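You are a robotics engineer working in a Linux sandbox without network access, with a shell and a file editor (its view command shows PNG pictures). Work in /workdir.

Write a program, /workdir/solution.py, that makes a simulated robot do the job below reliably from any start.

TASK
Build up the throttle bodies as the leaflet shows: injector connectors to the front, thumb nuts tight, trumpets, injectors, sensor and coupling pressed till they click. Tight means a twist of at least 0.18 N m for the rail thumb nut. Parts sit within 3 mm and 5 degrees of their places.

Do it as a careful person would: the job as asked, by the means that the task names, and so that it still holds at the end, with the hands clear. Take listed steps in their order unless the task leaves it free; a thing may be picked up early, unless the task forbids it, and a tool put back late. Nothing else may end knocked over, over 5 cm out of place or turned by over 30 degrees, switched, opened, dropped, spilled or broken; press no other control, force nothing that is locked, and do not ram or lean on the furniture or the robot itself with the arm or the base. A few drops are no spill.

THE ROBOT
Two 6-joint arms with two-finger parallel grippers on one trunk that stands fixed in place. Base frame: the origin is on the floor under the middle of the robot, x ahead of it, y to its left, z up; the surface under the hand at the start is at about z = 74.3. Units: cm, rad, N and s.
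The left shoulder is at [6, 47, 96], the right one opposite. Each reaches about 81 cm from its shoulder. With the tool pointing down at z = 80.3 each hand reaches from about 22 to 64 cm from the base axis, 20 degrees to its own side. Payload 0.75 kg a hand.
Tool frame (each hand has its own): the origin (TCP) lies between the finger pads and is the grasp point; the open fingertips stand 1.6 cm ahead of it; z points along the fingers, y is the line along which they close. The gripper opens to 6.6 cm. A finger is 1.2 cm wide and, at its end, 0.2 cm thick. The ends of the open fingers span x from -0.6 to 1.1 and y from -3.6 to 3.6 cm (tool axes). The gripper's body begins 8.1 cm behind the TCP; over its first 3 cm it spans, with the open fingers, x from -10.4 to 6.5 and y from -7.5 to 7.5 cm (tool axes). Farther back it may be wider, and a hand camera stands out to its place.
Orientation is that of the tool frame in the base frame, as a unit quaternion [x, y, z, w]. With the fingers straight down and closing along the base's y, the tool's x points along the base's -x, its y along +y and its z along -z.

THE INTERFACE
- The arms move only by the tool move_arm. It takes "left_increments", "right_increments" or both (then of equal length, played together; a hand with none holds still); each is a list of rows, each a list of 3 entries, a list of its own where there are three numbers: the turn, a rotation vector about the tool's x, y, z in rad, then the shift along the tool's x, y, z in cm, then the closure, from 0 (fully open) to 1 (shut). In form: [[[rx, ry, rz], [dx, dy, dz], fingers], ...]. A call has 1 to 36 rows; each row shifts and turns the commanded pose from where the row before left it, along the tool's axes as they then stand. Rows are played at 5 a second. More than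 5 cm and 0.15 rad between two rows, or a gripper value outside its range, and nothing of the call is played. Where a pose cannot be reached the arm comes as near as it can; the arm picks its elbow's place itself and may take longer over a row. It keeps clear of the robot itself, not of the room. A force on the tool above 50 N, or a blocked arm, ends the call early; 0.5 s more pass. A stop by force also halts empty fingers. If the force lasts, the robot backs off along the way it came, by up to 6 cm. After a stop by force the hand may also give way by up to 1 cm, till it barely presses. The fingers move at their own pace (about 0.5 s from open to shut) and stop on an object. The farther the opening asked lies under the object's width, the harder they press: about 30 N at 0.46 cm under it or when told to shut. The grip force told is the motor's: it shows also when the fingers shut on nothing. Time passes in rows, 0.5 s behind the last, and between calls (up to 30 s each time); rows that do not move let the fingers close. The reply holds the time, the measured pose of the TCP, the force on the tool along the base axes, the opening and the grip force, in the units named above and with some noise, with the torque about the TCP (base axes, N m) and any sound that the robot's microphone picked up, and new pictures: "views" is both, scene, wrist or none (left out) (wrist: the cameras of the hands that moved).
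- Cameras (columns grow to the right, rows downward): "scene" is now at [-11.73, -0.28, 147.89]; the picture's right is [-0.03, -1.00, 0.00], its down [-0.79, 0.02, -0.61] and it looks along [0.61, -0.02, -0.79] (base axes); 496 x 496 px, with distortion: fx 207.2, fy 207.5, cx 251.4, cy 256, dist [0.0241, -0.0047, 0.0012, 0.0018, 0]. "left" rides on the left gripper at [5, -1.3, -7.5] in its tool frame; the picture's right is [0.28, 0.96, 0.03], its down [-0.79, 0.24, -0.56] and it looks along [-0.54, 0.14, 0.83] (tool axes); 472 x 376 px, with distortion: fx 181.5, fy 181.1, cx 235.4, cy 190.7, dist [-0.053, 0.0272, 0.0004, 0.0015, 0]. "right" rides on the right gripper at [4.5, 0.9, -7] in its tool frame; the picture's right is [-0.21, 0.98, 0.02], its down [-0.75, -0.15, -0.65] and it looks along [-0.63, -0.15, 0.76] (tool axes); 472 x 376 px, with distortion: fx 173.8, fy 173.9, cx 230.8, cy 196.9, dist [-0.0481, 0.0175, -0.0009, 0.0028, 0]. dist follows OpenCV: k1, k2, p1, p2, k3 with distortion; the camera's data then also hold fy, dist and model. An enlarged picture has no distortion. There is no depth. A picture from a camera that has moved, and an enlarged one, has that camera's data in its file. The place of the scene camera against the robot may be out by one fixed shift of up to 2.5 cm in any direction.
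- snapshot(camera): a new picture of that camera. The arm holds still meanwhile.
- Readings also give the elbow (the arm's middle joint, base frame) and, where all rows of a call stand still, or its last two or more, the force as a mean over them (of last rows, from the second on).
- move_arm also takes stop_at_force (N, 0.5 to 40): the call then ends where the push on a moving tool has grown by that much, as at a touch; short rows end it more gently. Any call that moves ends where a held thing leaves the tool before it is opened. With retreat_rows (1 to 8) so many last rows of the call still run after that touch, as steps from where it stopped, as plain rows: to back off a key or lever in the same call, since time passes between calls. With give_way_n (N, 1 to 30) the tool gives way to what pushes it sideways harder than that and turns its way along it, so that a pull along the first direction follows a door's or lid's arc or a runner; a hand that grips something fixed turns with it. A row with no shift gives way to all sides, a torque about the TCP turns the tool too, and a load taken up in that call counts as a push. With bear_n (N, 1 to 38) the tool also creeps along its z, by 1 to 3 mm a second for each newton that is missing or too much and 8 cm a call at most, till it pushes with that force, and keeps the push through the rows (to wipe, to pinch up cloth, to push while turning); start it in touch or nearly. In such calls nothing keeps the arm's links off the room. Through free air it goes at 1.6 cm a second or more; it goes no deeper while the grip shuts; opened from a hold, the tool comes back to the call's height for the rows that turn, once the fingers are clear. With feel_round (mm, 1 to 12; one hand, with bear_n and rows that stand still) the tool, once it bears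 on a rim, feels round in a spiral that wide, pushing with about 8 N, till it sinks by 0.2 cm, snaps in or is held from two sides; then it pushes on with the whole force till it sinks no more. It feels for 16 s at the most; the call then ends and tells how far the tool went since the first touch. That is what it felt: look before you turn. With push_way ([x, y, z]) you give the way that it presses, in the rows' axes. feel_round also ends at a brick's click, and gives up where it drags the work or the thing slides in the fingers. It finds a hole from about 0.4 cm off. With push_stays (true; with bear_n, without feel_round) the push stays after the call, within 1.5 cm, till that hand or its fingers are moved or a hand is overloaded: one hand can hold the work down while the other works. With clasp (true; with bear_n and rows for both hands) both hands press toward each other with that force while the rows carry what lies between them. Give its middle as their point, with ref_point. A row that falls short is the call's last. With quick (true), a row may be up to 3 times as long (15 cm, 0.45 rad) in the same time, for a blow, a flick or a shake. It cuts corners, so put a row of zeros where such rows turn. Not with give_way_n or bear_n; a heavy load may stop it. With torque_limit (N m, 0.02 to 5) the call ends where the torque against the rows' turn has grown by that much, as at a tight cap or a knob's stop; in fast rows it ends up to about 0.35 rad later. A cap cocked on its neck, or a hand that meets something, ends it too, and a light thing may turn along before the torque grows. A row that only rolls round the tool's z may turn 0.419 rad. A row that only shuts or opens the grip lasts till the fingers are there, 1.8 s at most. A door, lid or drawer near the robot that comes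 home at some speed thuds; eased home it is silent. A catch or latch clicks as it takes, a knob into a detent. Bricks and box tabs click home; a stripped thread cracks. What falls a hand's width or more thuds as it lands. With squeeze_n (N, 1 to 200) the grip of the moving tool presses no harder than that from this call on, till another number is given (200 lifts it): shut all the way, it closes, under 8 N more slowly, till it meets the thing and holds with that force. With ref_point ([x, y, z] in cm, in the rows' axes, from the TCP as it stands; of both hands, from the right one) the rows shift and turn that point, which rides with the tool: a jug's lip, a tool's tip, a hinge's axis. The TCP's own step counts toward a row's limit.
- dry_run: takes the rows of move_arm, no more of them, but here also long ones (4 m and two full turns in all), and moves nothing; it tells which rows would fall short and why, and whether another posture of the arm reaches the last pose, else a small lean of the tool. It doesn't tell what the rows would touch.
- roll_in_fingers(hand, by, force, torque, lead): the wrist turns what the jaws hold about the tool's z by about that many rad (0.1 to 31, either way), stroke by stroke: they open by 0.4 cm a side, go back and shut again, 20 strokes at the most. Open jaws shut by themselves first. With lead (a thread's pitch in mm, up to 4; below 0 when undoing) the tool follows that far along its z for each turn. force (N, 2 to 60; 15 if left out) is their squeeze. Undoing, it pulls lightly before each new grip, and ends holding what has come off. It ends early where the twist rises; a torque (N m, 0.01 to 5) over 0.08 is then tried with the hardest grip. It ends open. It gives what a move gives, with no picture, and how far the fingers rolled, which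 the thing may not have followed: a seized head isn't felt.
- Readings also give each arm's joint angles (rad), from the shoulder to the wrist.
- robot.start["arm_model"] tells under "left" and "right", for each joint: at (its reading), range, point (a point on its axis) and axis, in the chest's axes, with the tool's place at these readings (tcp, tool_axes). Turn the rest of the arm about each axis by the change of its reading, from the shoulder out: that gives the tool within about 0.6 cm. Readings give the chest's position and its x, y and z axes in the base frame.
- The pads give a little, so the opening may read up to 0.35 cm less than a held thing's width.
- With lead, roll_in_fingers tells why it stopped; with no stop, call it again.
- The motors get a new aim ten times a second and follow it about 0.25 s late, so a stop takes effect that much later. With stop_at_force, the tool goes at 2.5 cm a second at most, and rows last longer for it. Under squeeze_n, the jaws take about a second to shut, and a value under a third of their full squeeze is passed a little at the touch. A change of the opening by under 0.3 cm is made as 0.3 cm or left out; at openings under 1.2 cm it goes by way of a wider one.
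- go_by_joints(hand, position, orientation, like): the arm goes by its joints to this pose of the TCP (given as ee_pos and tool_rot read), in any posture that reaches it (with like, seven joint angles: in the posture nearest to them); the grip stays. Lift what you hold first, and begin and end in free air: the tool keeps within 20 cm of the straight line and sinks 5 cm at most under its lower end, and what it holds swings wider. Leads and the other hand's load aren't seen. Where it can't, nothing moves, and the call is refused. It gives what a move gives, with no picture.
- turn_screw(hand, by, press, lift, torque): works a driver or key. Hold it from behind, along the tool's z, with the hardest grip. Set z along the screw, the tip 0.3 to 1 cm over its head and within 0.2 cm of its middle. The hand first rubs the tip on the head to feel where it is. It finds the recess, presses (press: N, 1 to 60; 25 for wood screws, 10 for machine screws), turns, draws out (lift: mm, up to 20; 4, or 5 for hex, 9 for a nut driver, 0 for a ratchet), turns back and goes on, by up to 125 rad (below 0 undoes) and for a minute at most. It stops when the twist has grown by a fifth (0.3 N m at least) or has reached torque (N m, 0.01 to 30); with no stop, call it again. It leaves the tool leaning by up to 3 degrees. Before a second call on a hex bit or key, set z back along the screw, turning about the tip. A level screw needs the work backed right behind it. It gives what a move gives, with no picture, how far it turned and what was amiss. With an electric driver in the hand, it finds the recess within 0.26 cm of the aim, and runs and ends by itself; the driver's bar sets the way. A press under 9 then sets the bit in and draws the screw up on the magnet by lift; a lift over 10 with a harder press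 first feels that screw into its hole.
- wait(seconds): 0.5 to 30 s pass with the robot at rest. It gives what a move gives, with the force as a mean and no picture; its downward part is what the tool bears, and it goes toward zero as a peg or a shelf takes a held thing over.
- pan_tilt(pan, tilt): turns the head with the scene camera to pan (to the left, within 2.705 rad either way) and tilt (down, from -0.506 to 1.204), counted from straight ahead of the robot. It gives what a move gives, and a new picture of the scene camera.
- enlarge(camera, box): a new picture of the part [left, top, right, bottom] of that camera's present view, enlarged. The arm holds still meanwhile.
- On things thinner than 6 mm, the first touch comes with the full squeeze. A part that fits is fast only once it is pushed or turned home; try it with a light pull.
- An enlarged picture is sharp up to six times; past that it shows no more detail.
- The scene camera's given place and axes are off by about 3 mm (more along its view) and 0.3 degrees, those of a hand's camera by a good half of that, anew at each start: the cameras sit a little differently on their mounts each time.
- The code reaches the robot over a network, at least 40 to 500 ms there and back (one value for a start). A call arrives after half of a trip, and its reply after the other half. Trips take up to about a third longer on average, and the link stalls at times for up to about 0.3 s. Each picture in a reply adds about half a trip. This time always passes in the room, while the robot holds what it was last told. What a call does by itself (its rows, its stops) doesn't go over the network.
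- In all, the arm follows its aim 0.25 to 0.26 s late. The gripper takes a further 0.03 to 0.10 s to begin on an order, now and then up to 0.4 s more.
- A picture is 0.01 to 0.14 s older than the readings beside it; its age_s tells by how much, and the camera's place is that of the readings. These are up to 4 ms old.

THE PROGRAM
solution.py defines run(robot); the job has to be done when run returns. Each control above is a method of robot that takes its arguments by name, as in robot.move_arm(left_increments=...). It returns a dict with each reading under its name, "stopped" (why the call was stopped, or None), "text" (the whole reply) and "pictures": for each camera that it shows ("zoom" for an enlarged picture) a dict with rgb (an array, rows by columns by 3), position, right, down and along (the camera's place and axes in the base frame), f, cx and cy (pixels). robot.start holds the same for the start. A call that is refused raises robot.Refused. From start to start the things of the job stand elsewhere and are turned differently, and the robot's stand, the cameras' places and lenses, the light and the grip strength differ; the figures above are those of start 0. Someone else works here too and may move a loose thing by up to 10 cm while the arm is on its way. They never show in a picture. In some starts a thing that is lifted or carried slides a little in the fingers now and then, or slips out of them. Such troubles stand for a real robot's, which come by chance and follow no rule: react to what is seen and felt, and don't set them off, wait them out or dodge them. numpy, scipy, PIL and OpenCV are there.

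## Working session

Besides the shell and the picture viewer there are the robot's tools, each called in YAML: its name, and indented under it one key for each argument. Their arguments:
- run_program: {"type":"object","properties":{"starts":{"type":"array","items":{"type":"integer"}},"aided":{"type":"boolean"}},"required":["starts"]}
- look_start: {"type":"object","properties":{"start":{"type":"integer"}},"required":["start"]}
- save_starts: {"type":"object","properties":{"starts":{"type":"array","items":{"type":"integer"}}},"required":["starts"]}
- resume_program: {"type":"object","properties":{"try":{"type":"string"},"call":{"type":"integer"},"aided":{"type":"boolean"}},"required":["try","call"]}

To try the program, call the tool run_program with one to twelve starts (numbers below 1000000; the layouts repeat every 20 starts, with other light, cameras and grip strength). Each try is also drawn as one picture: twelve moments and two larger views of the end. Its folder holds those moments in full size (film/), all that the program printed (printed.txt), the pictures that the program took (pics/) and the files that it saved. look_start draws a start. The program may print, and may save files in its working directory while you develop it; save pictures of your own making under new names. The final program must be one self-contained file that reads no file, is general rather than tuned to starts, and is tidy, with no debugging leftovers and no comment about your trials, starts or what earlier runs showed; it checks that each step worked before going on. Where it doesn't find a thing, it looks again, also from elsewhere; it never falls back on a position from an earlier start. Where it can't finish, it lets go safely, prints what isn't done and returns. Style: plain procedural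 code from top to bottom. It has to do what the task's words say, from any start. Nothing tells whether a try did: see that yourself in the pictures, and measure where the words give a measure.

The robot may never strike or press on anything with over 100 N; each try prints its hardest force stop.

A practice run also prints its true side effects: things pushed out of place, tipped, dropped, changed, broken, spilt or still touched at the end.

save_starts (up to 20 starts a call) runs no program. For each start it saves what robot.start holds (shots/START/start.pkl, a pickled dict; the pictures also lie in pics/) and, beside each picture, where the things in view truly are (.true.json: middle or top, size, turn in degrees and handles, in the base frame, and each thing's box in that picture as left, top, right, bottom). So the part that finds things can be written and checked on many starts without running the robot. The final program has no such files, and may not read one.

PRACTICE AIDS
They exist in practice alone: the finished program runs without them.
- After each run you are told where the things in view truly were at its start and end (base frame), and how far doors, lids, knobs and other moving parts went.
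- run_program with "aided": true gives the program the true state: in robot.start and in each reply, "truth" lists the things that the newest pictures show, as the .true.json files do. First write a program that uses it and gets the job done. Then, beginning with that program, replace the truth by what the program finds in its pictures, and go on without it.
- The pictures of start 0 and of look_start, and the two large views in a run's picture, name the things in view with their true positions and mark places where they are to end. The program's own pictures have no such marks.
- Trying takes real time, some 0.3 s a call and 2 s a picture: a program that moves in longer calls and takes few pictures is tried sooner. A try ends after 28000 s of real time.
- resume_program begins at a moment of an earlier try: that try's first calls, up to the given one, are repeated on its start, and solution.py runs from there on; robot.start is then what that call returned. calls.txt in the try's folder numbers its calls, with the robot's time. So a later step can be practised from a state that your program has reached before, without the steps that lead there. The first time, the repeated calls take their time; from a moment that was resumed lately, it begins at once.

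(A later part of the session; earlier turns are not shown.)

```bash
cd /workdir; cat src/h_handle.py
```

```text
# ---------------------------------------------------------------- handling

def see_load(hand):
    """Fits the held part afresh, since it may have slid or swung in the fingers. A ring has to show outside both."""
    arm, tool = job.arms[hand], tool_pose(hand)
    part, part.pose = arm.load, held_pose(hand)
    if part.kind == 'ring':
        points = np.vstack([np.zeros((0, 3))] + rubber(close_up(hand, part, 1.5), centre_of(part)))
        ends = apply(tool, [(1, side * (finger_gap(hand) / 2 + 0.5), 1.3) for side in (1, -1)])
        pose, score = part.pose, all(np.sum(norm((points - end)[:, :2], axis=1) < 0.6) > 10 for end in ends)
    else:
        spread = [0.25, 0.1, 0.25, 0.015, 0.1, 0.05]
        pose, score = match(close_up(hand, part), part.kind, [part.pose], 0.7, spread, tool[:3, :3])
        if score < SURE + 0.08:
            swings = [nudge(np.r_[0, 0, 0, angle * DEG * tool[:3, 1]], apply(tool, (0.3, 0, 1))) @ part.pose
                      for angle in sorted(range(-48, 49, 8), key=abs)]
            swung, better = match(close_up(hand, part, 1.5), part.kind, swings, 1.5, spread, tool[:3, :3])
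            if better > score + 0.05:
                pose, score = swung, better
    if score < SURE - 0.07:
        raise Trouble(f'the {part.kind} is not in the fingers as it should be')
    part.pose, arm.grasp = pose, inverse(pose) @ tool


def see_rail(hand):
    """The hand's camera looks along the held rail, so the head's tells where it is lengthwise against the bank."""
    arm, tool = job.arms[hand], tool_pose(hand)
    across = close_up('scene', job.bank)
    seen, _ = match(across, 'bank', [level(job.bank.pose)], 1.0, [0.5, 0.5, 0.1, 0.002, 0.002, 0.05])
    across.pose = job.bank.pose @ inverse(seen) @ across.pose
    pose, _, _ = fit([screen(across, arm.load), close_up(hand, arm.load)], shape_of('rail'), arm.load.pose,
                     [1, 0.1, 0.2, 0.015, 0.06, 0.03], tool[:3, :3], reaches=(14, 12, 10, 8, 6, 4, 3, 2, 2))
    arm.load.pose, arm.grasp = pose, inverse(pose) @ tool


def see_loose(hand, part):
    """Fits a loose part afresh from close by, and makes sure that it lies on the face that it was thought to."""
    was = part.pose[2, 2]
    others = [shift(*centre_of(part)[:2]) @ pose for pose in resting_poses(part.kind, job.table)
              if abs(pose[2, 2] - was) > 0.5]
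    guesses = [shift(z=rise) @ part.pose for rise in (0, 0.6, -0.6)] + others
    part.pose, score = match(close_up(hand, part, 1.2), part.kind, guesses, 1.5, [0.8, 0.8, 0.3, 0.01, 0.01, 0.15])
    if score < SURE:
        forget(part)
        raise Trouble(f'the {part.kind} is not where it was')
    if abs(part.pose[2, 2] - was) > 0.5:
        raise Trouble(f'the {part.kind} lies on another face')


def grip(way):
    """Takes hold of a part in a planned way, after a look at it from above."""
    part, data, hand, grasp, arm = way.part, way.data, way.hand, way.grasp, job.arms[way.hand]
    park(HANDS[hand == 'left'])
    arm.closure = 1 - max(data.opening, 4.5) / OPEN
    back = unit(UP - (part.pose @ grasp)[:3, 2])
    travel(hand, backed_off(hand, part.pose @ grasp, 5 * back))
    see_loose(hand, part)
    arm.closure = 1 - data.opening / OPEN
    settle(hand, shift(*3 * back) @ part.pose @ grasp, within=0.3, slack=0.6)
    settle(hand, shift(*(data.bite + 0.7) * back) @ part.pose @ grasp, within=0.2, slack=0.3)
    settle(hand, part.pose @ grasp, within=0.15)
    if part.kind == 'ring':
        lower(hand, part.pose, grasp)
    if part.kind == 'ring' or touching(hand):
        relax(hand)
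    set_fingers(hand, data.width * job.scale if part.kind == 'ring' else 0)
    if abs(finger_gap(hand) + 0.15 - data.width * job.scale) > 0.55 or finger_gap(hand) < 0.3:
        raise Trouble(f'the fingers missed the {part.kind}')
    arm.load, part.seat = part, None
    arm.grasp = grasp if part.kind == 'ring' else inverse(part.pose) @ tool_pose(hand)


def pick(way):
    """Grips a part, lifts it and checks that it came along."""
    grip(way)
    creep(way.hand, shift(z=4 if way.part.kind == 'ring' else max(2.5, way.data.entry + 1)) @ tool_pose(way.hand))
    see_load(way.hand)


def lower(hand, goal, grasp, least=-0.6):
    """Lowers a frame that rides with the tool toward a pose until it bears on something; gives its height there."""
    heights = [np.inf, np.inf]
    while True:
        heights.append((tool_pose(hand) @ inverse(grasp) - goal)[2, 3])
        if heights[-3] - heights[-1] < 0.12 or heights[-1] < least or touching(hand):
            return heights[-1]
        creep(hand, shift(z=heights[-1] - 0.35) @ goal @ grasp, inverse(grasp)[:3, 3])


def seek(hand, goal, entered):
    """Dabs the load down at points ever farther round its goal; tells whether it has sunk below a height.

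    An injector stops short of home, as it cannot be turned any more once it has clicked.
    """
    arm = job.arms[hand]
    foot, twirl = inverse(arm.grasp)[:3, 3], (arm.load.kind == 'rail') / STUD_X[0]
    for dab in range(10):
        x, y, arc = 0.085 * np.sqrt(dab) * np.array([np.cos(2.4 * dab), np.sin(2.4 * dab), np.sin(4 * dab)])
        spot = shift(x, y) @ goal @ turn(z=twirl * arc)
        if dab:
            creep(hand, shift(z=(held_pose(hand) - goal)[2, 3] + 0.55) @ spot @ arm.grasp, foot)
        if lower(hand, spot, arm.grasp, 0.6 if arm.load.kind == 'injector' else -0.6) < entered or job.fastened:
            return True
    return False


def press(hand, most=42):
    """Pushes straight down, harder and harder, until something clicks or the fingers slide."""
    rest, height = job.arms[hand].aim, tool_pose(hand)[2, 3]
    push = -jacobian(hand, read_joints(hand), FINGERTIP)[2] / 100 / STIFFNESS
    for force in range(3, most + 1, 3):
        if job.fastened or norm(job.reply[hand + '_contact_force']) > 44 or tool_pose(hand)[2, 3] < height - 1.5:
            break
        command(hand, [rest + force * push] * 3)
    command(hand, [rest] * 2)


def draw_off(hand, gap):
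    """Takes the strain off the arm, opens the fingers and draws them away."""
    relax(hand)
    job.arms[hand].load = None
    set_fingers(hand, gap)
    creep(hand, shift(*3.5 * unit(UP - tool_pose(hand)[:3, 2])) @ tool_pose(hand))


def put_down(hand, shunned=(), hands=HANDS):
    """Sets the load down on the table; as it hangs in the fingers, if the arm cannot bring it into any goal's pose."""
    arm, goals = job.arms[hand], free_goals(job.arms[hand].load, shunned, hands)
    as_held = shift(z=job.table - apply(arm.load.pose, shape_of(arm.load.kind).cloud)[:, 2].min()) @ arm.load.pose
    goal = best_goal(hand, goals + [(shift(*(pose - as_held)[:2, 3]) @ as_held, cost + 50) for pose, cost in goals])
    if goal is None:
        raise Trouble(f'there is no free place for the {arm.load.kind}')
    travel(hand, backed_off(hand, goal @ arm.grasp, 2.5 * UP))
    settle(hand, shift(z=0.9) @ goal @ arm.grasp, within=0.3, slack=0.3)
    if arm.load.kind != 'ring':
        lower(hand, goal, arm.grasp)
    arm.load.pose = goal
    draw_off(hand, PARTS[arm.load.kind].opening)


def tow(way):
    """Draws a far ring nearer just over the table, since leaning fingers keep no safe hold of it."""
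    step = (way.goal - way.part.pose)[:3, 3]
    grip(way)
    start = tool_pose(way.hand)
    follow(way.hand, [joints_for(way.hand, shift(*k / 8 * step + min(k, 2) * 0.4 * UP) @ start) for k in range(1, 9)])
    way.part.pose = way.goal
    draw_off(way.hand, way.data.opening)


def insert(hand, seat):
    """Sets the load into or onto a seat on the bank and lets go; sensor and coupling are pressed home at once."""
    arm, part = job.arms[hand], job.arms[hand].load
    data = PARTS[part.kind]
    entry = data.entry * job.scale
    for attempt in range(5):
        above = backed_off(hand, job.bank.pose @ seat @ arm.grasp, (entry + 2) * UP)
        (glide if attempt else travel)(hand, above)
        part.pose = held_pose(hand)
        see_bank(hand)
        see_load(hand)
        if part.kind == 'rail':
            see_rail(hand)
        goal, foot = job.bank.pose @ seat, inverse(arm.grasp)[:3, 3]
        change = step_of(backed_off(hand, goal @ arm.grasp, (entry + 2) * UP) @ inverse(above))
        if norm(change[3:]) > 8 * DEG and best_goal(hand, [(goal, 0)]) is None:
            raise Trouble(f'the {part.kind} has swung in the fingers')
        if norm(change[3:5]) > (1.5 + attempt) * DEG:
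            continue
        settle(hand, shift(z=entry + 0.5) @ goal @ arm.grasp, foot, within=0.1, slack=0.2)
        entered = seek(hand, goal, data.entered * job.scale)
        if entered and part.kind in ('sensor', 'coupling'):
            press(hand)
            entered = job.fastened or (held_pose(hand) - goal)[2, 3] < 0.7
        if entered or job.fastened:
            part.pose = held_pose(hand)
            part.seat = seat if job.fastened else inverse(job.bank.pose) @ part.pose
            return draw_off(hand, data.opening)
        creep(hand, shift(z=entry + 1.2) @ goal @ arm.grasp)
    raise Trouble(f'the {part.kind} does not go onto its seat')
```

```bash
cd /workdir; cat src/i_fit.py src/j_run.py
```

```text
# ---------------------------------------------------------------- work on mounted parts

# Per part: the height above its foot at which the fingertips work on it, and their opening on the way there.
HOLDS = {'sensor': (3.55, 2.6), 'injector': (4.35, 2.4), 'rail': (4, 3), 'nut': (0.9, 3.8), 'coupling': (2.55, 2.4),
         'ring': (2.6, 2.4), 'short trumpet': (4.0, 4.2), 'long trumpet': (6.2, 4.2)}


def inspect(part, seat):
    """Holds the handier hand over a mounted part and sees how it sits; gives that hand and how it is to point."""
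    (height, gap), spot, tree = HOLDS[part.kind], (job.bank.pose @ seat)[:3, 3], surroundings(part)
    tips = shift(*spot + height * job.scale * UP)
    options = [(hand, pointing(bearing(spot - SHOULDERS[hand]), lean * DEG, spin * DEG) @ shift(*-FINGERTIP))
               for hand, lean, spin in product(HANDS, range(0, 41, 8), (0, -40, 40, -80, 80))]
    costs = [posture_cost(hand, tips @ axes, gap, tree, {}) + 20 * (1 + axes[2, 2]) + norm(spot - SHOULDERS[hand]) / 99
             for hand, axes in options]
    if min(costs) == np.inf:
        raise Trouble(f'no hand reaches the {part.kind}')
    hand, axes = options[np.argmin(costs)]
    park(HANDS[hand == 'left'])
    job.arms[hand].closure = 1 - 5.5 / OPEN
    travel(hand, backed_off(hand, tips @ axes, 4.5 * UP))
    see_bank(hand)
    picture, home = close_up(hand, part, 1.2), job.bank.pose @ seat
    guesses = [frame(part.pose[:3, :3], apply(home, rise * UP)) for rise in (1.6, 0.8, 0)] + [part.pose]
    pose, score = match(picture, part.kind, guesses, 0.6, [0.07, 0.07, 0.7, 0.04, 0.04, 0.15])
    if part.kind == 'ring':
        rim = apply(home, NECK * job.scale * UP)
        for points in rubber(picture, rim):
            if np.sum(norm(points - rim, axis=1) < 1.75 * job.scale) > 8:
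                pose, score = shift(*(points.min(0) + points.max(0)) / 2), 1
    if score > SURE - 0.07:
        part.pose, part.seat = pose, inverse(job.bank.pose) @ pose
    elif not job.fastened:
        forget(part)
        raise Trouble(f'the {part.kind} is not on its seat')
    return hand, axes


def push_home(hand, axes, part, seat):
    """Presses a part home by its stem, or a trumpet by its bell. An injector is first turned to face the front."""
    arm, (height, gap), bell = job.arms[hand], HOLDS[part.kind], 'trumpet' in part.kind
    tips = shift(*apply(part.pose, height * job.scale * UP))
    arm.closure = 1 - gap * job.scale / OPEN
    settle(hand, shift(z=0.5 if bell else 1.5) @ tips @ axes, within=0.1, slack=0.3)
    if bell:
        lower(hand, shift(z=-1) @ tips, axes)
    else:
        settle(hand, tips @ axes, within=0.1)
        set_fingers(hand, 0)
    if part.kind == 'injector':
        arm.load, arm.grasp = part, inverse(part.pose) @ tool_pose(hand)
        for _ in range(4):
            see_load(hand)
            error = bearing((inverse(job.bank.pose @ seat) @ part.pose)[:, 0])
            if abs(error) < 1.2 * DEG:
                break
            roll(hand, error)
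    press(hand)
    draw_off(hand, gap - bell)


def over_neck(hand, seat, spin=0.0):
    """The tool's pose that has the wrist's axis in line with a neck and the fingertips level with its rim."""
    rim = apply(job.bank.pose @ seat, NECK * job.scale * UP)
    return shift(*rim) @ pointing(bearing(rim - SHOULDERS[hand]), 0, spin) @ shift(z=-FINGERTIP[2])


def sweep_ring(hand, pose):
    """Works a ring over its neck as a tyre lever would: the fingertips go round on the rim inside it."""
    settle(hand, shift(z=0.35) @ pose, within=0.1)
    set_fingers(hand, 3.3 * job.scale)
    lower(hand, pose, np.eye(4), -0.2)
    relax(hand)
    for angle in (-2.4, 2.4, 0):
        roll(hand, angle - read_joints(hand)[5], step=0.3)
    draw_off(hand, 2.2)


def place_ring(hand, seat):
    """Brings the held ring onto its neck."""
    ring = job.arms[hand].load
    travel(hand, backed_off(hand, over_neck(hand, seat), 2 * UP))
    see_bank(hand)
    see_load(hand)
    ring.seat = seat @ shift(z=NECK * job.scale)
    settle(hand, shift(z=1) @ over_neck(hand, seat), within=0.15, slack=0.3)
    sweep_ring(hand, over_neck(hand, seat))


def centre_ring(hand, ring, seat):
    """Reaches into a ring that lies askew on its neck, draws it to the middle and works it over the rim."""
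    pose = over_neck(hand, seat)
    inside = shift(*np.clip(centre_of(ring) - apply(pose, FINGERTIP), -1.5, 1.5)[:2]) @ pose
    job.arms[hand].closure = 1 - PARTS['ring'].opening / OPEN
    glide(hand, backed_off(hand, inside, 3 * UP))
    settle(hand, shift(z=1.6) @ inside, within=0.2, slack=0.3)
    settle(hand, shift(z=0.55) @ inside, within=0.3)
    sweep_ring(hand, pose)


def push_ring(hand, ring, seat):
    """Pushes a ring that hangs on its neck down at its high and its low side."""
    spin = wrapped(2 * (bearing(over_neck(hand, seat)[:, 1]) - bearing(ring.pose[:, 2]))) / 2
    pose = over_neck(hand, seat, spin) @ shift(x=-FINGERTIP[0])
    job.arms[hand].closure = 1 - 4.3 * job.scale / OPEN
    glide(hand, backed_off(hand, pose, 3 * UP))
    settle(hand, shift(z=1) @ pose, within=0.08, slack=0.3)
    lower(hand, shift(z=-0.3) @ pose, np.eye(4))
    draw_off(hand, 4.3 * job.scale)


def tighten(hand, seat):
    """Runs a nut down its stud stroke by stroke, and tells whether the twist has risen to well over 0.18 N m."""
    spot = apply(job.bank.pose @ seat, HOLDS['nut'][0] * UP)
    pose = shift(*spot) @ pointing(bearing(spot - SHOULDERS[hand]), 0, -2.5) @ shift(z=-FINGERTIP[2])
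    if not reachable(hand, pose):
        raise Trouble('no hand reaches the nut from straight above')
    job.arms[hand].closure = 1 - HOLDS['nut'][1] / OPEN
    follow(hand, [joints_for(hand, backed_off(hand, pose, 3.5 * UP))])
    settle(hand, shift(z=2.2) @ pose, np.zeros(3), within=0.15, slack=0.3)
    settle(hand, pose, np.zeros(3), within=0.1)
    running, gain = [], 0.0
    for _ in range(14):
        set_fingers(hand, 0)
        try:
            roll(hand, 2.2 - read_joints(hand)[5], step=0.25, torque_limit=0.12)
            running.append(twist(hand))
        except Trouble:
            if 'torque' not in str(job.reply['stopped']):
                raise
            for _ in range(12):
                gain = max(gain, twist(hand) - np.median(running[:5] or [0.07]))
                if gain > 0.28 or read_joints(hand)[5] > HIGHEST[5] - 0.1:
                    break
                roll(hand, 0.05)
            roll(hand, -0.04)
        set_fingers(hand, HOLDS['nut'][1])
        if gain > 0.28:
            break
        roll(hand, -2.5 - read_joints(hand)[5])
    glide(hand, shift(z=4) @ tool_pose(hand))
    anchor(hand)
    return gain > 0.2


# ---------------------------------------------------------------- drawing the bank within reach

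WORK_SPOT = np.array([25.5, -4.5])  # from the point between the shoulders


def bank_path(delay):
    """Poses from the bank's place to the work spot; with a delay it comes forward before it goes aside and turns."""
    goal = shift(*(shoulder('left') + shoulder('right'))[:2] / 2 + WORK_SPOT, job.table) @ turn(z=-np.pi / 2)
    step = step_of(goal @ inverse(job.bank.pose), job.bank.pose[:3, 3])
    count = int((norm(step[:3]) + 12 * abs(step[5])) * (1 + delay / 2) / 0.8) + 2
    return [nudge(step * np.r_[share, [share ** (1 + delay)] * 5], job.bank.pose[:3, 3]) @ job.bank.pose
            for share in np.linspace(0, 1, count)]


def first_leg(path):
    """A long way is cut into legs, between which the hands take hold afresh."""
    return path[:int(len(path) / np.ceil(len(path) / 26))]


def swept_by(path):
    """The points of the table that the bank's plate passes over."""
    plate = np.array(list(product(np.linspace(-15, 15, 31), np.linspace(-6, 6, 13), [0]))) * job.scale
    return np.vstack([apply(pose, plate)[:, :2] for pose in path])


def post_grips(hand, path, *left_out):
    """The tool poses in which a hand holds its post of the bank all along a path, closing along the pull; or None."""
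    post = np.array([-np.sign(SHOULDERS[hand][1]) * STUD_X[0], RAIL_Y, 5.4]) * job.scale
    tree, best = surroundings(*left_out), (np.inf, None)
    first, pull = bearing(apply(path[0], post) - SHOULDERS[hand]), unit(apply(path[-1], post) - apply(path[0], post))
    for offset, lean in product(range(-90, 91, 10), range(0, 57, 8)):
        axes = pointing(first + offset * DEG, lean * DEG)
        poses = [shift(*apply(pose, post)) @ axes @ shift(x=-0.2) for pose in path]
        cost = posture_cost(hand, poses[0], 3.4, tree, {}) + 4 - 4 * (axes[:3, 1] @ pull) ** 2 - 3 * axes[2, 2]
        free = deck_room(hand, apply(poses[-1], hand_shape(3.8).cloud)) > 1.5
        if cost < best[0] and free and all(reachable(hand, pose) for pose in poses):
            best = cost, poses
    return best[1]


def slide_bank(delay):
    """Slides the bank over the table by its two posts."""
    grasps_of = {hand: inverse(job.bank.pose) @ post_grips(hand, first_leg(bank_path(delay)))[0] for hand in HANDS}
    for hand, grasp in grasps_of.items():
        job.arms[hand].closure = 1 - 3.4 / OPEN
        travel(hand, backed_off(hand, job.bank.pose @ grasp, 4 * UP))
        see_bank(hand)
        settle(hand, job.bank.pose @ grasp, within=0.12, slack=0.4)
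        set_fingers(hand, 0)
        if abs(finger_gap(hand) - 1.3) > 0.4:
            raise Trouble("the fingers missed the bank's post")
    move_bank(level(job.bank.pose))
    path, rows = first_leg(bank_path(delay)), {}
    for hand in HANDS:
        tool = tool_pose(hand)
        poses = [frame(tool[:3, :3], (pose @ inverse(path[0]) @ tool)[:3, 3]) for pose in path[1:]]
        rows[hand] = rows_for(hand, aims_for(hand, [joints_for(hand, pose) for pose in poses]), 4)
    play(rows)
    relax(*HANDS)
    left, right = (tool_pose(hand)[:2, 3] for hand in HANDS)
    move_bank(shift(*(left + right) / 2, job.table) @ turn(z=bearing(right - left)) @ shift(y=-RAIL_Y * job.scale))
    for hand in HANDS:
        set_fingers(hand, 3.8)
        glide(hand, shift(z=7) @ tool_pose(hand))


def slide_plan():
    """A way to slide the bank past the rack: its delay, the points swept and the parts that lie in the way."""
    loose = loose_parts()
    for delay in (0, 1, 3):
        path = bank_path(delay)
        lane, end = cKDTree(swept_by(path[3:])), cKDTree(swept_by(path[-1:]))
        grips = {hand: post_grips(hand, first_leg(path)) or post_grips(hand, first_leg(path), *loose) for hand in HANDS}
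        if not all(grips.values()):
            continue
        blockers = []
        for thing in loose + things_of('rack'):
            cloud = apply(thing.pose, shape_of(thing.kind).cloud[::10])
            room = min(clearance(hand, pose, 3.8, cKDTree(cloud)) for hand in HANDS for pose in grips[hand][::3])
            if room < 0.5 or distance(lane, cloud[:, :2]) < 1.2 or distance(end, cloud[:, :2], 4) < 3.5:
                blockers.append(thing)
        if all(thing.kind != 'rack' for thing in blockers):
            hands = [apply(pose, hand_shape(3.8).cloud) for hand in HANDS for pose in grips[hand][::3]]
            return delay, [swept_by(path)] + [cloud[cloud[:, 2] < job.table + 8, :2] for cloud in hands], blockers
    raise Trouble('the bank cannot be drawn nearer')


# ---------------------------------------------------------------- the job

STEPS = ([('sensor', (*SENSOR_XY, 2.4))] + [('injector', (x, RAIL_Y, 2.4)) for x in BODY_X]
         + [('rail', (0, RAIL_Y, 6.8))] + [('nut', (x, RAIL_Y, 8.8)) for x in STUD_X[::-1]]
         + [('coupling', (0, RAIL_Y, 8.8))] + [('ring', (x, BODY_Y, 6.3)) for x in BODY_X[::-1]]
         + [(size + ' trumpet', (x, BODY_Y, 7.0)) for size, x in zip(('short', 'long', 'short'), BODY_X[::-1])])


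def holder():
    return next((hand for hand in HANDS if job.arms[hand].load), None)


def part_on(kind, seat):
    mounted = [part for part in things_of(kind) if part.seat is not None]
    return next((part for part in mounted if norm((part.seat - seat)[:2, 3]) < 3), None)


def set_aside(part, shunned=(), hands=HANDS):
    """Takes a part to a free place; if it is hemmed in, a neighbour on the robot's side instead."""
    if not holder():
        goals, place = free_goals(part, shunned, hands), centre_of(part)[:2]
        best = plan(part, goals)
        if best.cost == np.inf:
            best = plan(part, tow_goals(part) if part.kind == 'ring' else goals, far=True)
            if best.cost < np.inf and part.kind == 'ring':
                return tow(best)
        lane = place + np.arange(20)[:, None] * unit(shoulder(nearest_hand(place))[:2] - place)
        for other in sorted(loose_parts(), key=lambda thing: norm(centre_of(thing)[:2] - lane[6])):
            near = norm(centre_of(other)[:2] - lane[6]) < shape_of(other.kind).radius + 14
            if best.cost == np.inf and near and other is not part:
                shunned, hands = [*shunned, lane], HANDS
                best = plan(other, free_goals(other, shunned))
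        if best.cost == np.inf:
            raise Trouble(f'no hand gets hold of the {part.kind}')
        pick(best)
    put_down(holder(), shunned, hands)


def bring_bank():
    """One round of drawing the bank to where both hands reach all its seats; tells whether it stands there."""
    survey(PARTS)
    if len(bank_path(0)) < 5:
        return True
    delay, swept, blockers = slide_plan()
    if blockers or holder():
        set_aside(max(blockers, key=lambda part: shape_of(part.kind).centre[2], default=None), swept)
    else:
        slide_bank(delay)
    return False


def bring_part(parts, seat):
    """Brings the handiest of some parts to a seat, or to a better place on the table if no grasp serves for both."""
    kind, goal = parts[0].kind, None
    if not holder():
        best = min((plan(part, seat_goals(kind, seat)) for part in parts), key=lambda option: option.cost)
        if best.cost < np.inf:
            pick(best)
    if holder() and job.arms[holder()].load.kind == kind:
        goal = best_goal(holder(), seat_goals(kind, seat))
    if goal is None:
        set_aside(parts[0])
    else:
        insert(holder(), inverse(job.bank.pose) @ goal)


def bring_ring(rings, seat):
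    """Brings the handiest ring to a neck, by a hand that reaches that from straight above; or else nearer to one."""
    hands = [hand for hand in HANDS if reachable(hand, shift(z=1) @ over_neck(hand, seat))]
    if not hands:
        raise Trouble('no hand reaches the neck')
    if not holder():
        best = min((plan(ring, [(ring.pose, 0)], hands) for ring in rings), key=lambda option: option.cost)
        if best.cost < np.inf:
            pick(best)
    if holder() in hands and job.arms[holder()].load.kind == 'ring':
        place_ring(holder(), seat)
    else:
        set_aside(min(rings, key=lambda ring: norm(centre_of(ring) - shoulder(hands[-1]))), hands=hands)


def mount(kind, seat):
    """One round of work on a seat; tells whether its part is home."""
    part = part_on(kind, seat)
    if part is None or job.shaken:
        survey()
    if part is None:
        if not loose_parts(kind):
            survey([kind])
        if not loose_parts(kind):
            raise Trouble(f'no {kind} is to be found')
        (bring_ring if kind == 'ring' else bring_part)(loose_parts(kind), seat)
        return False
    if job.fastened and kind != 'injector':
        return True
    hand, axes = inspect(part, seat)
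    height, tilt = (part.seat - seat)[2, 3], np.arccos(min(part.seat[2, 2], 1))
    spin = abs(bearing(part.seat[:, 0])) if kind == 'injector' else 0
    if kind == 'ring':
        highest = height + 2.2 * np.sin(tilt)
        if highest < 0.7:
            return True
        (push_ring if highest < 1.45 else centre_ring)(hand, part, seat)
    elif not job.fastened and (height > PARTS[kind].entered + 0.2 or tilt > 12 * DEG or spin > 25 * DEG):
        bring_part([part], seat)
    elif kind == 'nut':
        return tighten(hand, seat)
    elif kind == 'rail' or job.fastened and spin < 3 * DEG:
        return True
    else:
        push_home(hand, axes, part, seat)
    return False


def recover(hand):
    """After a mishap: lets go of whatever is not safely held, and takes the hand up into free air."""
    arm = job.arms[hand]
    if tool_pose(hand)[2, 3] > job.table + 24 and arm.load is None:
        return anchor(hand)
    relax(hand)
    if arm.load and arm.load.seat is None:
        try:
            see_load(hand)
        except Trouble:
            if finger_gap(hand) > 0.5:
                put_down(hand)
            else:
                forget(arm.load)
            arm.load = None
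    else:
        arm.load = None
        set_fingers(hand, finger_gap(hand) + 1.5)
    glide(hand, raised(hand, tool_pose(hand), np.clip(job.table + 18 - tool_pose(hand)[2, 3], 1, 8)))
    anchor(hand)


def persist(step, *arguments, rounds=14):
    """Repeats a round of work until it is done, recovering from mishaps; tells whether it got done."""
    for _ in range(rounds):
        try:
            if step(*arguments):
                return True
        except (Trouble, job.robot.Refused) as trouble:
            print(f'Trying again: {trouble}')
            job.shaken = True
            for hand in HANDS:
                try:
                    recover(hand)
                except (Trouble, job.robot.Refused) as trouble:
                    print(f'While recovering: {trouble}')
    return False


def prepare():
    """Finds the bank and calibrates the arms on it."""
    clear_view()
    job.bank = Record(kind='bank', pose=find_bank(table_views()), seat=np.eye(4))
    job.things = [job.bank]
    calibrate()
    return True


def build(kind, place):
    seat, job.fastened = shift(*np.array(place) * job.scale), False
    if not persist(mount, kind, seat):
        return False
    part_on(kind, seat).seat = seat
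    return True


def stand_back():
    """Sets down whatever is still held and takes both hands away."""
    if holder():
        put_down(holder())
    for hand in HANDS:
        park(hand)
    return True


def run(robot):
    set_up(robot)
    undone = list(STEPS)
    if persist(prepare, rounds=3) and persist(bring_bank):
        while undone and build(*undone[0]):
            undone.pop(0)
    if job.things:
        persist(stand_back, rounds=3)
    print('Not mounted: ' + ', '.join(kind for kind, _ in undone) if undone else 'All parts are mounted.')
```

```bash
cd /workdir; cat src/d_arms.py src/f_survey.py
```

```text
# ---------------------------------------------------------------- arms

SHOULDERS = {'left': np.array([6, 47, 96.0]), 'right': np.array([6, -47, 96.0])}
LINKS = ((2, (0, 0, 0)), (1, (6, 0, 30)), (1, (20, 0, 0)), (0, (10, 0, 0)), (1, (10.5, 0, 0)), (0, (9.5, 0, 0)))
UPPER_ARM, FOREARM, HAND_LENGTH, STRETCH = np.hypot(6, 30), 30.0, 20.0, 59.3
LOWEST = np.array([-2.0, -0.9, 0.58, -2.6, 0.3, -2.85])
HIGHEST = np.array([2.0, 1.19, 2.6, 2.6, 2.05, 2.85])
STIFFNESS = np.array([180, 150, 250, 80, 110, 20.0])
OPEN, FINGERTIP = 6.6, np.array([0.3, 0, 1.616])


def forward_kinematics(hand, joints):
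    """The tool's pose, and each joint's axis and place."""
    pose, axes, places = shift(*SHOULDERS[hand]), [], []
    for (axis, link), angle in zip(LINKS, joints - (0, 0, np.pi / 2, 0, 0, 0)):
        axes.append(pose[:3, axis])
        places.append(pose[:3, 3])
        pose = pose @ turn(*np.eye(3)[axis] * angle) @ shift(*link)
    return pose @ turn(y=np.pi / 2), np.array(axes), np.array(places)


def inverse_kinematics(hand, pose):
    wrist = apply(pose, (0, 0, -HAND_LENGTH)) - SHOULDERS[hand]
    span, waist = min(norm(wrist), UPPER_ARM + FOREARM - 0.01), bearing(wrist)
    rise = np.arctan2(wrist[2], norm(wrist[:2]))
    upper = rise + np.arccos((span ** 2 + UPPER_ARM ** 2 - FOREARM ** 2) / (2 * span * UPPER_ARM))
    fore = rise - np.arccos((span ** 2 + FOREARM ** 2 - UPPER_ARM ** 2) / (2 * span * FOREARM))
    lift = np.arctan2(30, 6) - upper
    rest = turn(y=fore) @ turn(z=-waist) @ pose @ turn(y=-np.pi / 2)
    return np.array([waist, lift, np.pi / 2 - fore - lift, np.arctan2(rest[1, 0], -rest[2, 0]),
                     np.arccos(np.clip(rest[0, 0], -1, 1)), np.arctan2(rest[0, 1], rest[0, 2])])


def gravity_load(hand, joints):
    """The torque of the arm's own weight on each joint, in N m."""
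    tool, axes, places = forward_kinematics(hand, joints)
    centres = np.vstack([(places[:-1] + places[1:]) / 2, apply(tool, (-1.5, 0, -10))])
    weights = np.triu(np.ones((6, 6))) * (0, 0.09, 0.031, 0.04, 0.012, 0.059)
    levers = weights @ centres - weights.sum(1)[:, None] * places
    return levers[:, 0] * axes[:, 1] - levers[:, 1] * axes[:, 0]


def true_pose(hand, joints, errors):
    """Where the tool truly is at these readings: with the joints' offsets and sag, and the misfit of the arm's foot."""
    sag = np.r_[0, errors[6:10], 0] * gravity_load(hand, joints)
    return nudge(errors[10:16], SHOULDERS[hand]) @ forward_kinematics(hand, joints + errors[:6] + sag)[0]


def joints_for(hand, pose):
    """The readings at which the tool truly has this pose."""
    errors = job.errors[hand]
    joints = inverse_kinematics(hand, inverse(nudge(errors[10:16], SHOULDERS[hand])) @ pose) - errors[:6]
    return joints - np.r_[0, errors[6:10], 0] * gravity_load(hand, joints)


def shoulder(hand):
    """Where a shoulder truly is."""
    return SHOULDERS[hand] + job.errors[hand][10:13]


def nearest_hand(point, hands=HANDS):
    return min(hands, key=lambda hand: norm(shoulder(hand)[:2] - point[:2]))


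def reachable(hand, pose):
    if not 20 < norm(apply(pose, (0, 0, -HAND_LENGTH)) - shoulder(hand)) < STRETCH:
        return False
    joints = joints_for(hand, pose)
    return bool((joints > LOWEST).all() and (joints < HIGHEST).all())


def read_pose(hand):
    return frame(Rotation.from_quat(job.reply[hand + '_tool_rot']).as_matrix(), job.reply[hand + '_ee_pos'])


def read_joints(hand):
    """The joint angles that best suit the readings of the tool's pose and of the elbow's place."""
    pose = read_pose(hand)
    joints = inverse_kinematics(hand, pose)
    _, axes, places = forward_kinematics(hand, joints)
    elbow = np.cross(axes, places[2] - places).T * (1, 1, 0, 0, 0, 0)
    slopes = np.vstack([jacobian(hand, joints, np.zeros(3)) * np.c_[[1, 1, 1, 5, 5, 5]], elbow])
    return joints + np.linalg.lstsq(slopes, np.r_[np.zeros(6), job.reply[hand + '_elbow'] - places[2]], rcond=None)[0]


def tool_pose(hand):
    return true_pose(hand, read_joints(hand), job.errors[hand])


def held_pose(hand):
    return tool_pose(hand) @ inverse(job.arms[hand].grasp)


def finger_gap(hand):
    return job.reply[hand + '_finger_gap']


def twist(hand):
    return job.reply[hand + '_torque'][2]


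def jacobian(hand, joints, point):
    """How a point of the tool frame shifts and turns with each joint."""
    tool, axes, places = forward_kinematics(hand, joints)
    return np.r_[np.cross(axes, apply(tool, point) - places).T, axes.T]


def rows_for(hand, aims, pace):
    """The rows that lead the motors' aim through a list of joint angles, by at most so many cm a row."""
    arm = job.arms[hand]
    rows, pose = [], forward_kinematics(hand, arm.aim)[0]
    for aim in aims:
        share, start = 0.0, arm.aim
        while share < 1:
            speed = jacobian(hand, arm.aim, np.zeros(3)) @ (aim - start)
            needed = max(norm(speed[:3]) / pace, norm(speed[3:]) / 0.12, abs(aim - start).max() / 0.15, 1e-6)
            share = min(1.0, share + (1 - share) / np.ceil(needed * (1 - share)) + 1e-9)
            arm.aim = start + share * (aim - start)
            last, pose = pose, forward_kinematics(hand, arm.aim)[0]
            step = step_of(inverse(last) @ pose)
            rows.append([step[3:].tolist(), step[:3].tolist(), arm.closure])
    return rows


def play(rows, **options):
    """Plays the rows of one hand or both, and listens for a part that clicks home or pops off."""
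    count = max(map(len, rows.values()))
    rows = {hand: [[[0] * 3, [0] * 3, job.arms[hand].closure]] * (count - len(rows[hand])) + rows[hand] for hand in rows}
    for first in range(0, count, 36):
        job.reply = job.robot.move_arm(**{hand + '_increments': rows[hand][first:first + 36] for hand in rows},
                                       **options)
        heard = str(job.reply.get('heard'))
        job.fastened = 'pop' not in heard and (job.fastened or 'snap' in heard or 'click' in heard)
        if job.reply['stopped'] or 'out of reach' in job.reply['text']:
            for hand in rows:
                job.arms[hand].aim = read_joints(hand)
            raise Trouble(f"a move was stopped: {job.reply['stopped'] or 'out of reach'}")


def command(hand, aims, pace=3.5, **options):
    play({hand: rows_for(hand, aims, pace)}, **options)


def lag_scale(hand, joints):
    """Sag and friction grow with a joint's load."""
    return 1 + abs(gravity_load(hand, joints))


def aims_for(hand, path):
    """Aims that lie ahead of a path of joint readings by what each joint has lately lagged in that direction."""
    arm = job.arms[hand]
    aims, last, arm.run = [], read_joints(hand), np.zeros(6)
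    for joints in path:
        change = joints - last
        arm.run = np.where(change * arm.run > 0, arm.run + change, change)
        ways = np.where(abs(arm.run) > 0.002, arm.run > 0, arm.ways)
        if (ways != arm.ways)[1:3].any():
            aims.append(last + arm.lags[ways, range(6)] * lag_scale(hand, last))
        aims.append(joints + arm.lags[ways, range(6)] * lag_scale(hand, joints))
        last, arm.ways = joints, ways
    return aims


def follow(hand, path, pace=3.5, **options):
    """Moves through joint readings in free air, and learns from how far the joints lag at the end."""
    arm, aims = job.arms[hand], aims_for(hand, path)
    command(hand, aims + aims[-1:], pace, **options)
    surprise = (arm.aim - read_joints(hand)) / lag_scale(hand, path[-1]) - arm.lags[arm.ways, range(6)]
    arm.lags[arm.ways, range(6)] += (abs(arm.run) > 0.015) * 0.3 * np.clip(surprise, -0.002, 0.002)
    arm.friction = abs(job.reply[hand + '_contact_force'][2])


def touching(hand):
    return job.reply[hand + '_contact_force'][2] > job.arms[hand].friction + 5


def relax(*hands):
    """Takes the strain off the arms."""
    rows = {}
    for hand in hands:
        arm, joints = job.arms[hand], read_joints(hand)
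        rows[hand] = rows_for(hand, np.linspace(arm.aim, joints + arm.lags.mean(0) * lag_scale(hand, joints), 3), 4)
    play(rows)


def glide(hand, pose, pace=1.0, **options):
    """Moves the tool along a straight line."""
    start = tool_pose(hand)
    step = step_of(pose @ inverse(start), start[:3, 3])
    count = int(max(norm(step[:3]) / pace, norm(step[3:]) / 0.1)) + 1
    path = [joints_for(hand, nudge(step * (k + 1) / count, start[:3, 3]) @ start) for k in range(count)]
    follow(hand, np.clip(path, LOWEST - 0.1, HIGHEST + 0.02), **options)


def fine_step(hand, joints, point, error):
    """The joint step that moves a point of the tool by an error while the elbow, which sticks, stays as it is."""
    weights = np.array([1, 1, 1, 2, 2, 2])
    slopes = jacobian(hand, joints, point) * weights[:, None] * (1, 1, 0, 1, 1, 1)
    return np.linalg.lstsq(slopes, error * weights, rcond=None)[0]


def backed_off(hand, pose, offset):
    """The pose at this offset from which fine steps lead to the given one."""
    joints = joints_for(hand, pose)
    return true_pose(hand, joints + fine_step(hand, joints, FINGERTIP, np.r_[offset, 0, 0, 0]), job.errors[hand])


def pose_error(hand, pose, point):
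    tool = tool_pose(hand)
    return step_of(pose @ inverse(tool), apply(tool, point))


def creep(hand, pose, point=FINGERTIP, **options):
    """One fine step toward a pose. The shoulder's play is taken up where it turns round; a small rise is left out."""
    arm, joints, error = job.arms[hand], read_joints(hand), pose_error(hand, pose, point)
    error[2] *= not 0 < error[2] < 0.25
    step, start = fine_step(hand, joints, point, error), arm.aim.copy()
    way = int(step[1] > 0)
    if abs(step[1]) > 0.001 and way != arm.ways[1]:
        start[1] = joints[1] + (0.9 * arm.lags[way, 1] + 0.1 * arm.lags[1 - way, 1]) * lag_scale(hand, joints)[1]
        arm.ways[1] = way
    count = int(norm(error[:3]) / 0.7) + 1
    command(hand, [start + step * min(k / count, 1) for k in range(count + 2)], **options)


def settle(hand, pose, point=FINGERTIP, within=0.05, slack=0.12):
    """Creeps until a point of the tool is within so many cm of its place sideways, and no higher than the slack."""
    for _ in range(8):
        error = pose_error(hand, pose, point)
        if touching(hand) or norm(error[:2]) < within and -slack < error[2] < slack + 0.25:
            break
        creep(hand, pose, point)


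def set_fingers(hand, gap, **options):
    job.arms[hand].closure = float(np.clip(1 - gap / OPEN, 0, 1))
    command(hand, [job.arms[hand].aim] * 2, **options)


def roll(hand, angle, step=0.4, **options):
    """Rolls the wrist alone."""
    count = int(abs(angle) / step) + 1
    job.arms[hand].aim = job.arms[hand].aim + (0, 0, 0, 0, 0, angle)
    play({hand: [[[0, 0, angle / count * (k < count)], [0, 0, 0], job.arms[hand].closure] for k in range(count + 2)]},
         **options)


def anchor(hand):
    """In free air: gives the motors a known aim, from which the rows then count."""
    arm, joints = job.arms[hand], read_joints(hand)
    aim = joints + arm.lags.mean(0) * lag_scale(hand, joints)
    pose = forward_kinematics(hand, aim)[0]
    job.reply = job.robot.go_by_joints(hand=hand, position=pose[:3, 3].tolist(), like=job.reply[hand + '_joint angles'],
                                       orientation=Rotation.from_matrix(pose[:3, :3]).as_quat().tolist())
    arm.aim = aim


def pointing(way, lean=0.0, roll=0.0):
    """The tool's axes with the fingers leaning from straight down toward a bearing."""
    return turn(z=way) @ turn(y=np.pi - lean) @ turn(z=roll)


def rest_pose(hand):
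    way = np.sign(SHOULDERS[hand][1]) * 20 * DEG
    return shift(*SHOULDERS[hand]) @ turn(z=way) @ shift(x=33, z=6) @ pointing(0)


def set_up(robot):
    """Starts the job's records, with each hand camera's lens and how it shows the bare table."""
    vars(job).clear()
    vars(job).update(robot=robot, reply=robot.start, scale=0.97, table=74.3, shapes={}, lenses={}, greys={}, arms={},
                     things=[], bank=None, fastened=False, shaken=False,
                     errors={'scene': np.zeros(3), 'left': np.zeros(22), 'right': np.zeros(22)})
    for hand in HANDS:
        job.lenses[hand] = robot.start['pictures'].get(hand) or robot.snapshot(camera=hand)['pictures'][hand]
        job.greys[hand] = np.median(job.lenses[hand]['rgb'][:250], (0, 1))
        job.arms[hand] = Record(mount=inverse(read_pose(hand)) @ given_pose(job.lenses[hand]), aim=read_joints(hand),
                                closure=0.0, friction=5.0, ways=np.ones(6, int), load=None, grasp=None,
                                lags=np.array([[-2, -5.2, -3.4, -2, -1, -2], [2, -0.5, 0, 2, 1, 2]]) / 1000)


def clear_view():
    """Swings the arms out of the head camera's way and turns that to the table."""
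    for hand in HANDS:
        anchor(hand)
        follow(hand, [joints_for(hand, rest_pose(hand))])
    job.lenses['scene'] = job.robot.pan_tilt(pan=0, tilt=0.88)['pictures']['scene']
    job.greys['scene'] = np.median(job.lenses['scene']['rgb'][200:300, 120:380], (0, 1))


# ---------------------------------------------------------------- finding things

# Per kind: how many there are, the colour that gives it away, and how it may lie: (tilt, roll, height, turns to try).
LOOKS = {
    'bank': (1, 'k', [(0, 0, -3, 60), (0, 0, 0, 60), (0, 0, 3, 60)]),
    'rail': (1, 'r', [(0, 0, 0, 45), (90, 0, 0, 60)]),
    'long trumpet': (1, 'y', [(0, 0, 0, 1), (180, 0, 0, 1), (85, 0, 0, 30)]),
    'short trumpet': (2, 'b', [(0, 0, 0, 1), (180, 0, 0, 1), (83, 0, 0, 30)]),
    'ring': (3, 'o', [(0, 0, 0, 1)]),
    'injector': (3, 'g', [(0, 0, 0.6, 24), (90, 90, 0, 30), (90, -90, 0, 30)]),
    'sensor': (1, 'y', [(0, 0, 0.6, 1), (90, 0, 0, 30)]),
    'coupling': (1, 'y', [(0, 0, 0, 1), (90, 0, 0, 30)]),
    'nut': (2, 'k', [(0, 0, 0, 1), (180, 0, 0, 1), (90, 0, 0, 20)]),
}
PEGS = ('sensor', 'injector')


def things_of(kind):
    return [thing for thing in job.things if thing.kind == kind]


def loose_parts(*kinds):
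    return [thing for thing in job.things if thing.seat is None and thing.kind in (kinds or LOOKS)]


def forget(thing):
    job.things = [other for other in job.things if other is not thing]


def centre_of(thing):
    return apply(thing.pose, shape_of(thing.kind).centre)


def screen(picture, *left_out):
    """Tells a picture what may stand in the way: the other things and the hands."""
    picture.screens = [(shape_of(thing.kind), thing.pose) for thing in job.things
                       if not any(thing is other for other in left_out)]
    if picture.camera in HANDS:
        picture.screens.append((finger_shape(finger_gap(picture.camera) - 0.1), tool_pose(picture.camera)))
    else:
        picture.screens += [(shape(finger_gap(hand)), tool_pose(hand))
                            for hand in HANDS for shape in (finger_shape, hand_shape)]
    return picture


def close_up(camera, thing, margin=0.6):
    return screen(zoom(camera, centre_of(thing), shape_of(thing.kind).radius + margin), thing)


def move_bank(pose):
    for thing in job.things:
        if thing.seat is not None:
            thing.pose = pose @ thing.seat


def level(pose):
    return shift(*pose[:2, 3], job.table) @ turn(z=bearing(pose[:, 0]))


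def bank_in(view):
    """The bank's pose and score in a picture of the head camera."""
    return match(screen(view, job.bank), 'bank', [level(job.bank.pose)], 2, [2, 2, 0.05, 0.002, 0.002, 0.1])


def see_bank(hand):
    """Fits the bank afresh, as this hand's camera has it. If that shows little of it, the head's has to agree."""
    pose, score = match(close_up(hand, job.bank), 'bank', [level(job.bank.pose)], 1.2, [1, 1, 0.5, 0.02, 0.02, 0.05])
    if score < SURE - 0.1:
        seen, score = bank_in(close_up('scene', job.bank))
        if score < SURE - 0.1 or norm((seen - pose)[:2, 3]) > 1.2:
            raise Trouble('the bank is not where it was')
    move_bank(pose)


def resting_poses(kind, floor):
    """The poses in which a thing may lie on a floor of this height."""
    for tilt, roll, height, count in LOOKS[kind][2]:
        pose = turn(x=tilt * DEG) @ turn(z=roll * DEG) @ shift(*-shape_of(kind).centre)
        pose = shift(z=floor + height * job.scale - apply(pose, shape_of(kind).cloud)[:, 2].min()) @ pose
        yield from (turn(z=2 * np.pi * k / count) @ pose for k in range(count))


def patches(picture, kind):
    """The places on the table that show a thing's colour where no known thing accounts for it."""
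    shape, colour, eye = shape_of(kind), LOOKS[kind][1], picture.pose[:3, 3]
    mask = (colour_maps(picture)[colour] > 0.5).astype(np.uint8)
    for body, pose in picture.screens:
        points = apply(pose, body.skin[~np.isin(body.colours, list('ksS')) | (colour == 'k')])
        for pixel, far in zip(np.clip(project(picture, points), -99, 999), norm(points - eye, axis=1)):
            cv2.circle(mask, (int(pixel[0]), int(pixel[1])), int((0.3 + body.mesh / 2) * picture.f / far + 1), 0, -1)
    _, _, stats, middles = cv2.connectedComponentsWithStats(cv2.morphologyEx(mask, cv2.MORPH_CLOSE, np.ones((3, 3))))
    places = at_height(picture, middles[1:], job.table + 1)
    shares = stats[1:, 4] * (norm(places - eye, axis=1) / picture.f / shape.mesh) ** 2 / np.sum(shape.colours == colour)
    keep = (shares > 0.04) & (shares < 0.9) & (abs(places[:, :2] - (46, 0)) < (33, 72)).all(1)
    return places[keep][np.argsort(-shares[keep])][:10]


def identify(camera, kind, place):
    """Tries a kind's resting poses on a close-up of a place; gives the best one and its score."""
    shape = shape_of(kind)
    picture = screen(zoom(camera, place, shape.radius + 2), *things_of('bank') * (kind == 'bank'))
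    on_plate = kind != 'bank' and (abs(apply(inverse(job.bank.pose), place)[:2]) < (14, 5)).all()
    guesses = []
    for pose in resting_poses(kind, job.table + 0.8 * on_plate):
        middle = apply(pose, shape.skin[shape.colours == LOOKS[kind][1]].mean(0))
        guesses.append(shift(*at_height(picture, project(picture, place), middle[2]) - middle) @ pose)
    depth = 3 if kind == 'bank' else 0.1
    pose, score = match(picture, kind, guesses, min(6, 0.8 * shape.radius), [3, 3, depth, 0.004, 0.004, 0.3])
    return pose, score * plainness(picture, shape, pose)


def find_bank(views):
    """Finds the bank by its black plate, wherever it stands."""
    for view in views:
        view.screens = []
    finds = [identify('scene', 'bank', place) for view in views for place in patches(view, 'bank')]
    pose, score = max(finds, key=lambda find: find[1], default=(None, 0))
    if score < SURE:
        raise Trouble('the bank is not to be seen')
    return pose


def find_parts(views, kind):
    """Adds the missing parts of a kind that these views show."""
    finds, tried = [], []
    while len(things_of(kind)) < LOOKS[kind][0]:
        for view in views:
            for place in patches(screen(view), kind):
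                if all(norm(place - other) > 1 for other in tried):
                    tried.append(place)
                    pose, score = identify(view.camera, kind, place)
                    doubt = 0.08 * (place[0] > 72) + 0.04 * (pose[2, 2] < 0.9)
                    finds.append((score - doubt, Record(kind=kind, pose=pose, seat=None)))
        finds = [(score, part) for score, part in finds if score > SURE
                 and all(norm(centre_of(part) - centre_of(thing)) > 1.5 for thing in job.things)]
        if not finds:
            return
        job.things.append(max(finds, key=lambda find: find[0])[1])


def find_rack():
    """The rack is under the injectors that stand in it."""
    feet = [part.pose[:3, 3] for part in things_of('injector') if part.pose[2, 2] > 0.9 and part.seat is None]
    if len(feet) > 1 and not things_of('rack'):
        rack = Record(kind='rack', pose=level(shift(*np.mean(feet, 0)) @ turn(z=bearing(feet[1] - feet[0]))), seat=None)
        rack.pose, _ = match(close_up('scene', rack, 3), 'rack', [rack.pose], 4, [3, 3, 0.1, 0.004, 0.004, 0.05])
        job.things.append(rack)


def find_missing(views):
    for kind in list(LOOKS)[1:]:
        find_parts(views, kind)
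        find_rack()
    return [kind for kind in LOOKS if len(things_of(kind)) < LOOKS[kind][0]]


def table_views():
    return [zoom('scene', (48, y, job.table), 28) for y in (0, 40, -40)]


def still_there(views, thing):
    """Checks a loose thing in the view that has it nearest the middle; one that is hidden there is trusted."""
    view = screen(min(views, key=lambda view: abs(project(view, centre_of(thing))[0] - view.rgb.shape[1] / 2)), thing)
    shape = shape_of(thing.kind)
    if in_view(view, shape, thing.pose, shape.skin[::5]).mean() < 0.15 or centre_of(thing)[0] < 23:
        return True
    return match(view, thing.kind, [thing.pose], 0.6, [0.5, 0.5, 0.1, 0.004, 0.004, 0.05])[1] > SURE


def survey(wanted=()):
    """Brings the list of things up to date. Where a wanted kind is short, the hands' cameras search the table too."""
    for hand in HANDS:
        park(hand)
    views = table_views()
    pose, score = bank_in(views[0])
    if score < SURE + 0.08:
        pose = find_bank(views)
        pose = shift(*at_height(views[0], project(views[0], pose[:3, 3]), job.table) - pose[:3, 3]) @ pose
    move_bank(level(pose))
    job.shaken = False
    for part in loose_parts():
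        if not any(part is arm.load for arm in job.arms.values()) and not still_there(views, part):
            forget(part)
    missing = find_missing(views)
    for (x, y), hand in product(((46, 8), (26, 18), (60, 30), (40, 56)), HANDS):
        if set(missing) & set(wanted):
            target = np.array([x, np.sign(SHOULDERS[hand][1]) * y, job.table])
            line = (target - SHOULDERS[hand])[:2]
            travel(hand, viewpoint(hand, target, bearing(line), min(norm(line), 50), 22, 0))
            missing = find_missing([zoom(hand, target, 40)])
            park(hand)
```

```bash
cd /workdir; cat tr.sh; ./tr.sh 043_start231 95 125 | cut -c1-260 | head -70
```

```text
#!/bin/sh
# tr.sh run from to [grep -v pattern]
awk -v a=$2 -v b=$3 '$1>=a && $1<=b' /workdir/runs/$1/trace.txt | grep -Ev "${4:-XXXX}" | sed -E 's/bring_part>//;s/settle>creep/sc/;s/ t[0-9]+ / /;s/\[ +/[/g;s/ +/ /g;s/ \]/]/g;s/tilt//;s/set_fingers/sf/;s/lower>creep/lo/;s/mount>//' | cut -c1-140
95 SEE identify nut [49.6 28.7 75.] up 1.0 q 0.83
96 SEE identify nut [76.5 -12.1 75.5] up 0.0 q 0.58
97 pick>grip>travel l - p[-24.64 -14.82 5.32] [-0.3 -0.3] yaw-162.5 F[2 -1 3] gap4.48 g0.0 T0.01 
98 SEE see_loose l rail [0.13 -0.67 -0.71 0.21 -0.37 0.05] q 0.9
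99 grip>sc l - p[-24.06 -14.71 2.32] [0.4 0.6] yaw-162.5 F[0 1 3] gap3.19 g0.1 T-0.01 
100 grip>sc l - p[-23.82 -14.47 2.33] [0.5 1.7] yaw-162.3 F[0 0 2] gap3.19 g0.2 T0.02 
101 grip>sc l - p[-23.81 -14.53 0.99] [0.7 1.3] yaw-162.9 F[0 -1 3] gap3.19 g0.0 T-0.01 
102 grip>sc l - p[-23.79 -14.52 -0.32] [0.8 1.2] yaw-162.7 F[-2 2 8] gap3.23 g0.5 T-0.02 
103 grip>sc l - p[-23.82 -14.49 -0.31] [0.4 1.4] yaw-162.0 F[-7 4 13] gap3.27 g1.6 T-0.03 
104 pick>grip>relax l - p[-23.81 -14.51 -0.27] [0.4 1.3] yaw-162.0 F[-4 2 -2] gap3.19 g0.1 T-0.03 
105 pick>grip>sf l - p[-23.82 -14.49 -0.25] [0.3 1.3] yaw-162.0 F[-4 3 0] gap1.75 g31.6 T-0.03 
106 set_aside>pick>creep l rail p[-22. -13.97 3.64] [0.1 -0.2] yaw17.8 F[2 -2 -4] gap1.75 g31.2 T-0.01 
107 SEE see_load l rail [0.21 -0.16 0.18 -0.82 -0.83 -0.95] q 0.66
108 set_aside>put_down>travel l rail p[-28.42 -16.52 2.58] [0. 0.1] yaw91.8 F[2 -1 1] gap1.79 g31.4 T-0.01 
109 put_down>sc l rail p[-28.4 -16.69 0.92] [0.3 0.2] yaw91.8 F[2 -1 2] gap1.79 g30.5 T-0.02 
110 put_down>lo l rail p[-28.45 -16.72 0.55] [0.2 0.4] yaw91.8 F[1 -2 2] gap1.79 g30.9 T-0.02 
111 put_down>lo l rail p[-28.33 -16.66 0.2] [0.1 -0.2] yaw91.4 F[1 -2 3] gap1.79 g30.5 T-0.02 
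112 put_down>lo l rail p[-28.24 -16.8 -0.21] [-0.4 0.2] yaw91.5 F[0 0 2] gap1.79 g30.9 T-0.05 
113 put_down>lo l rail p[-28.28 -16.64 -0.35] [-0.1 -0.1] yaw91.5 F[-2 1 7] gap1.79 g30.9 T0.09 
114 put_down>draw_off>relax l rail p[-28.31 -16.62 -0.38] [-0. -0.2] yaw91.4 F[1 0 -3] gap1.79 g31.0 T-0.02 
115 put_down>draw_off>sf l - p[-28.01 -18.86 -0.03] [-0.1 -0.1] yaw-87.2 F[1 0 -3] gap3.15 g0.1 T-0.06 
116 put_down>draw_off>creep l - p[-28.05 -19.02 3.45] [-0.2 -0.3] yaw-87.2 F[2 -1 -6] gap3.15 g0.0 T-0.02 
118 survey>park>travel l - p[-64.41 -16.09 26.21] [-0.2 -0.3] yaw-68.5 F[1 0 4] gap3.15 g0.1 T0.02 
121 SEE bank_in s bank [-0.01 -0. -0. -0.01 -0.01 -0.] q 0.66
121 SEE still_there s rail [0. 0. 0. 0. 0. 0.] q 0.0
122 SEE identify rail [72.2 -2.8 75.2] up -0.0 q 0.49
124 bring_bank>survey>travel l - p[-17.23 -8.44 21.93] [3.9 4.] yaw-132.9 F[1 -1 2] gap3.15 g0.0 T0.02 
```

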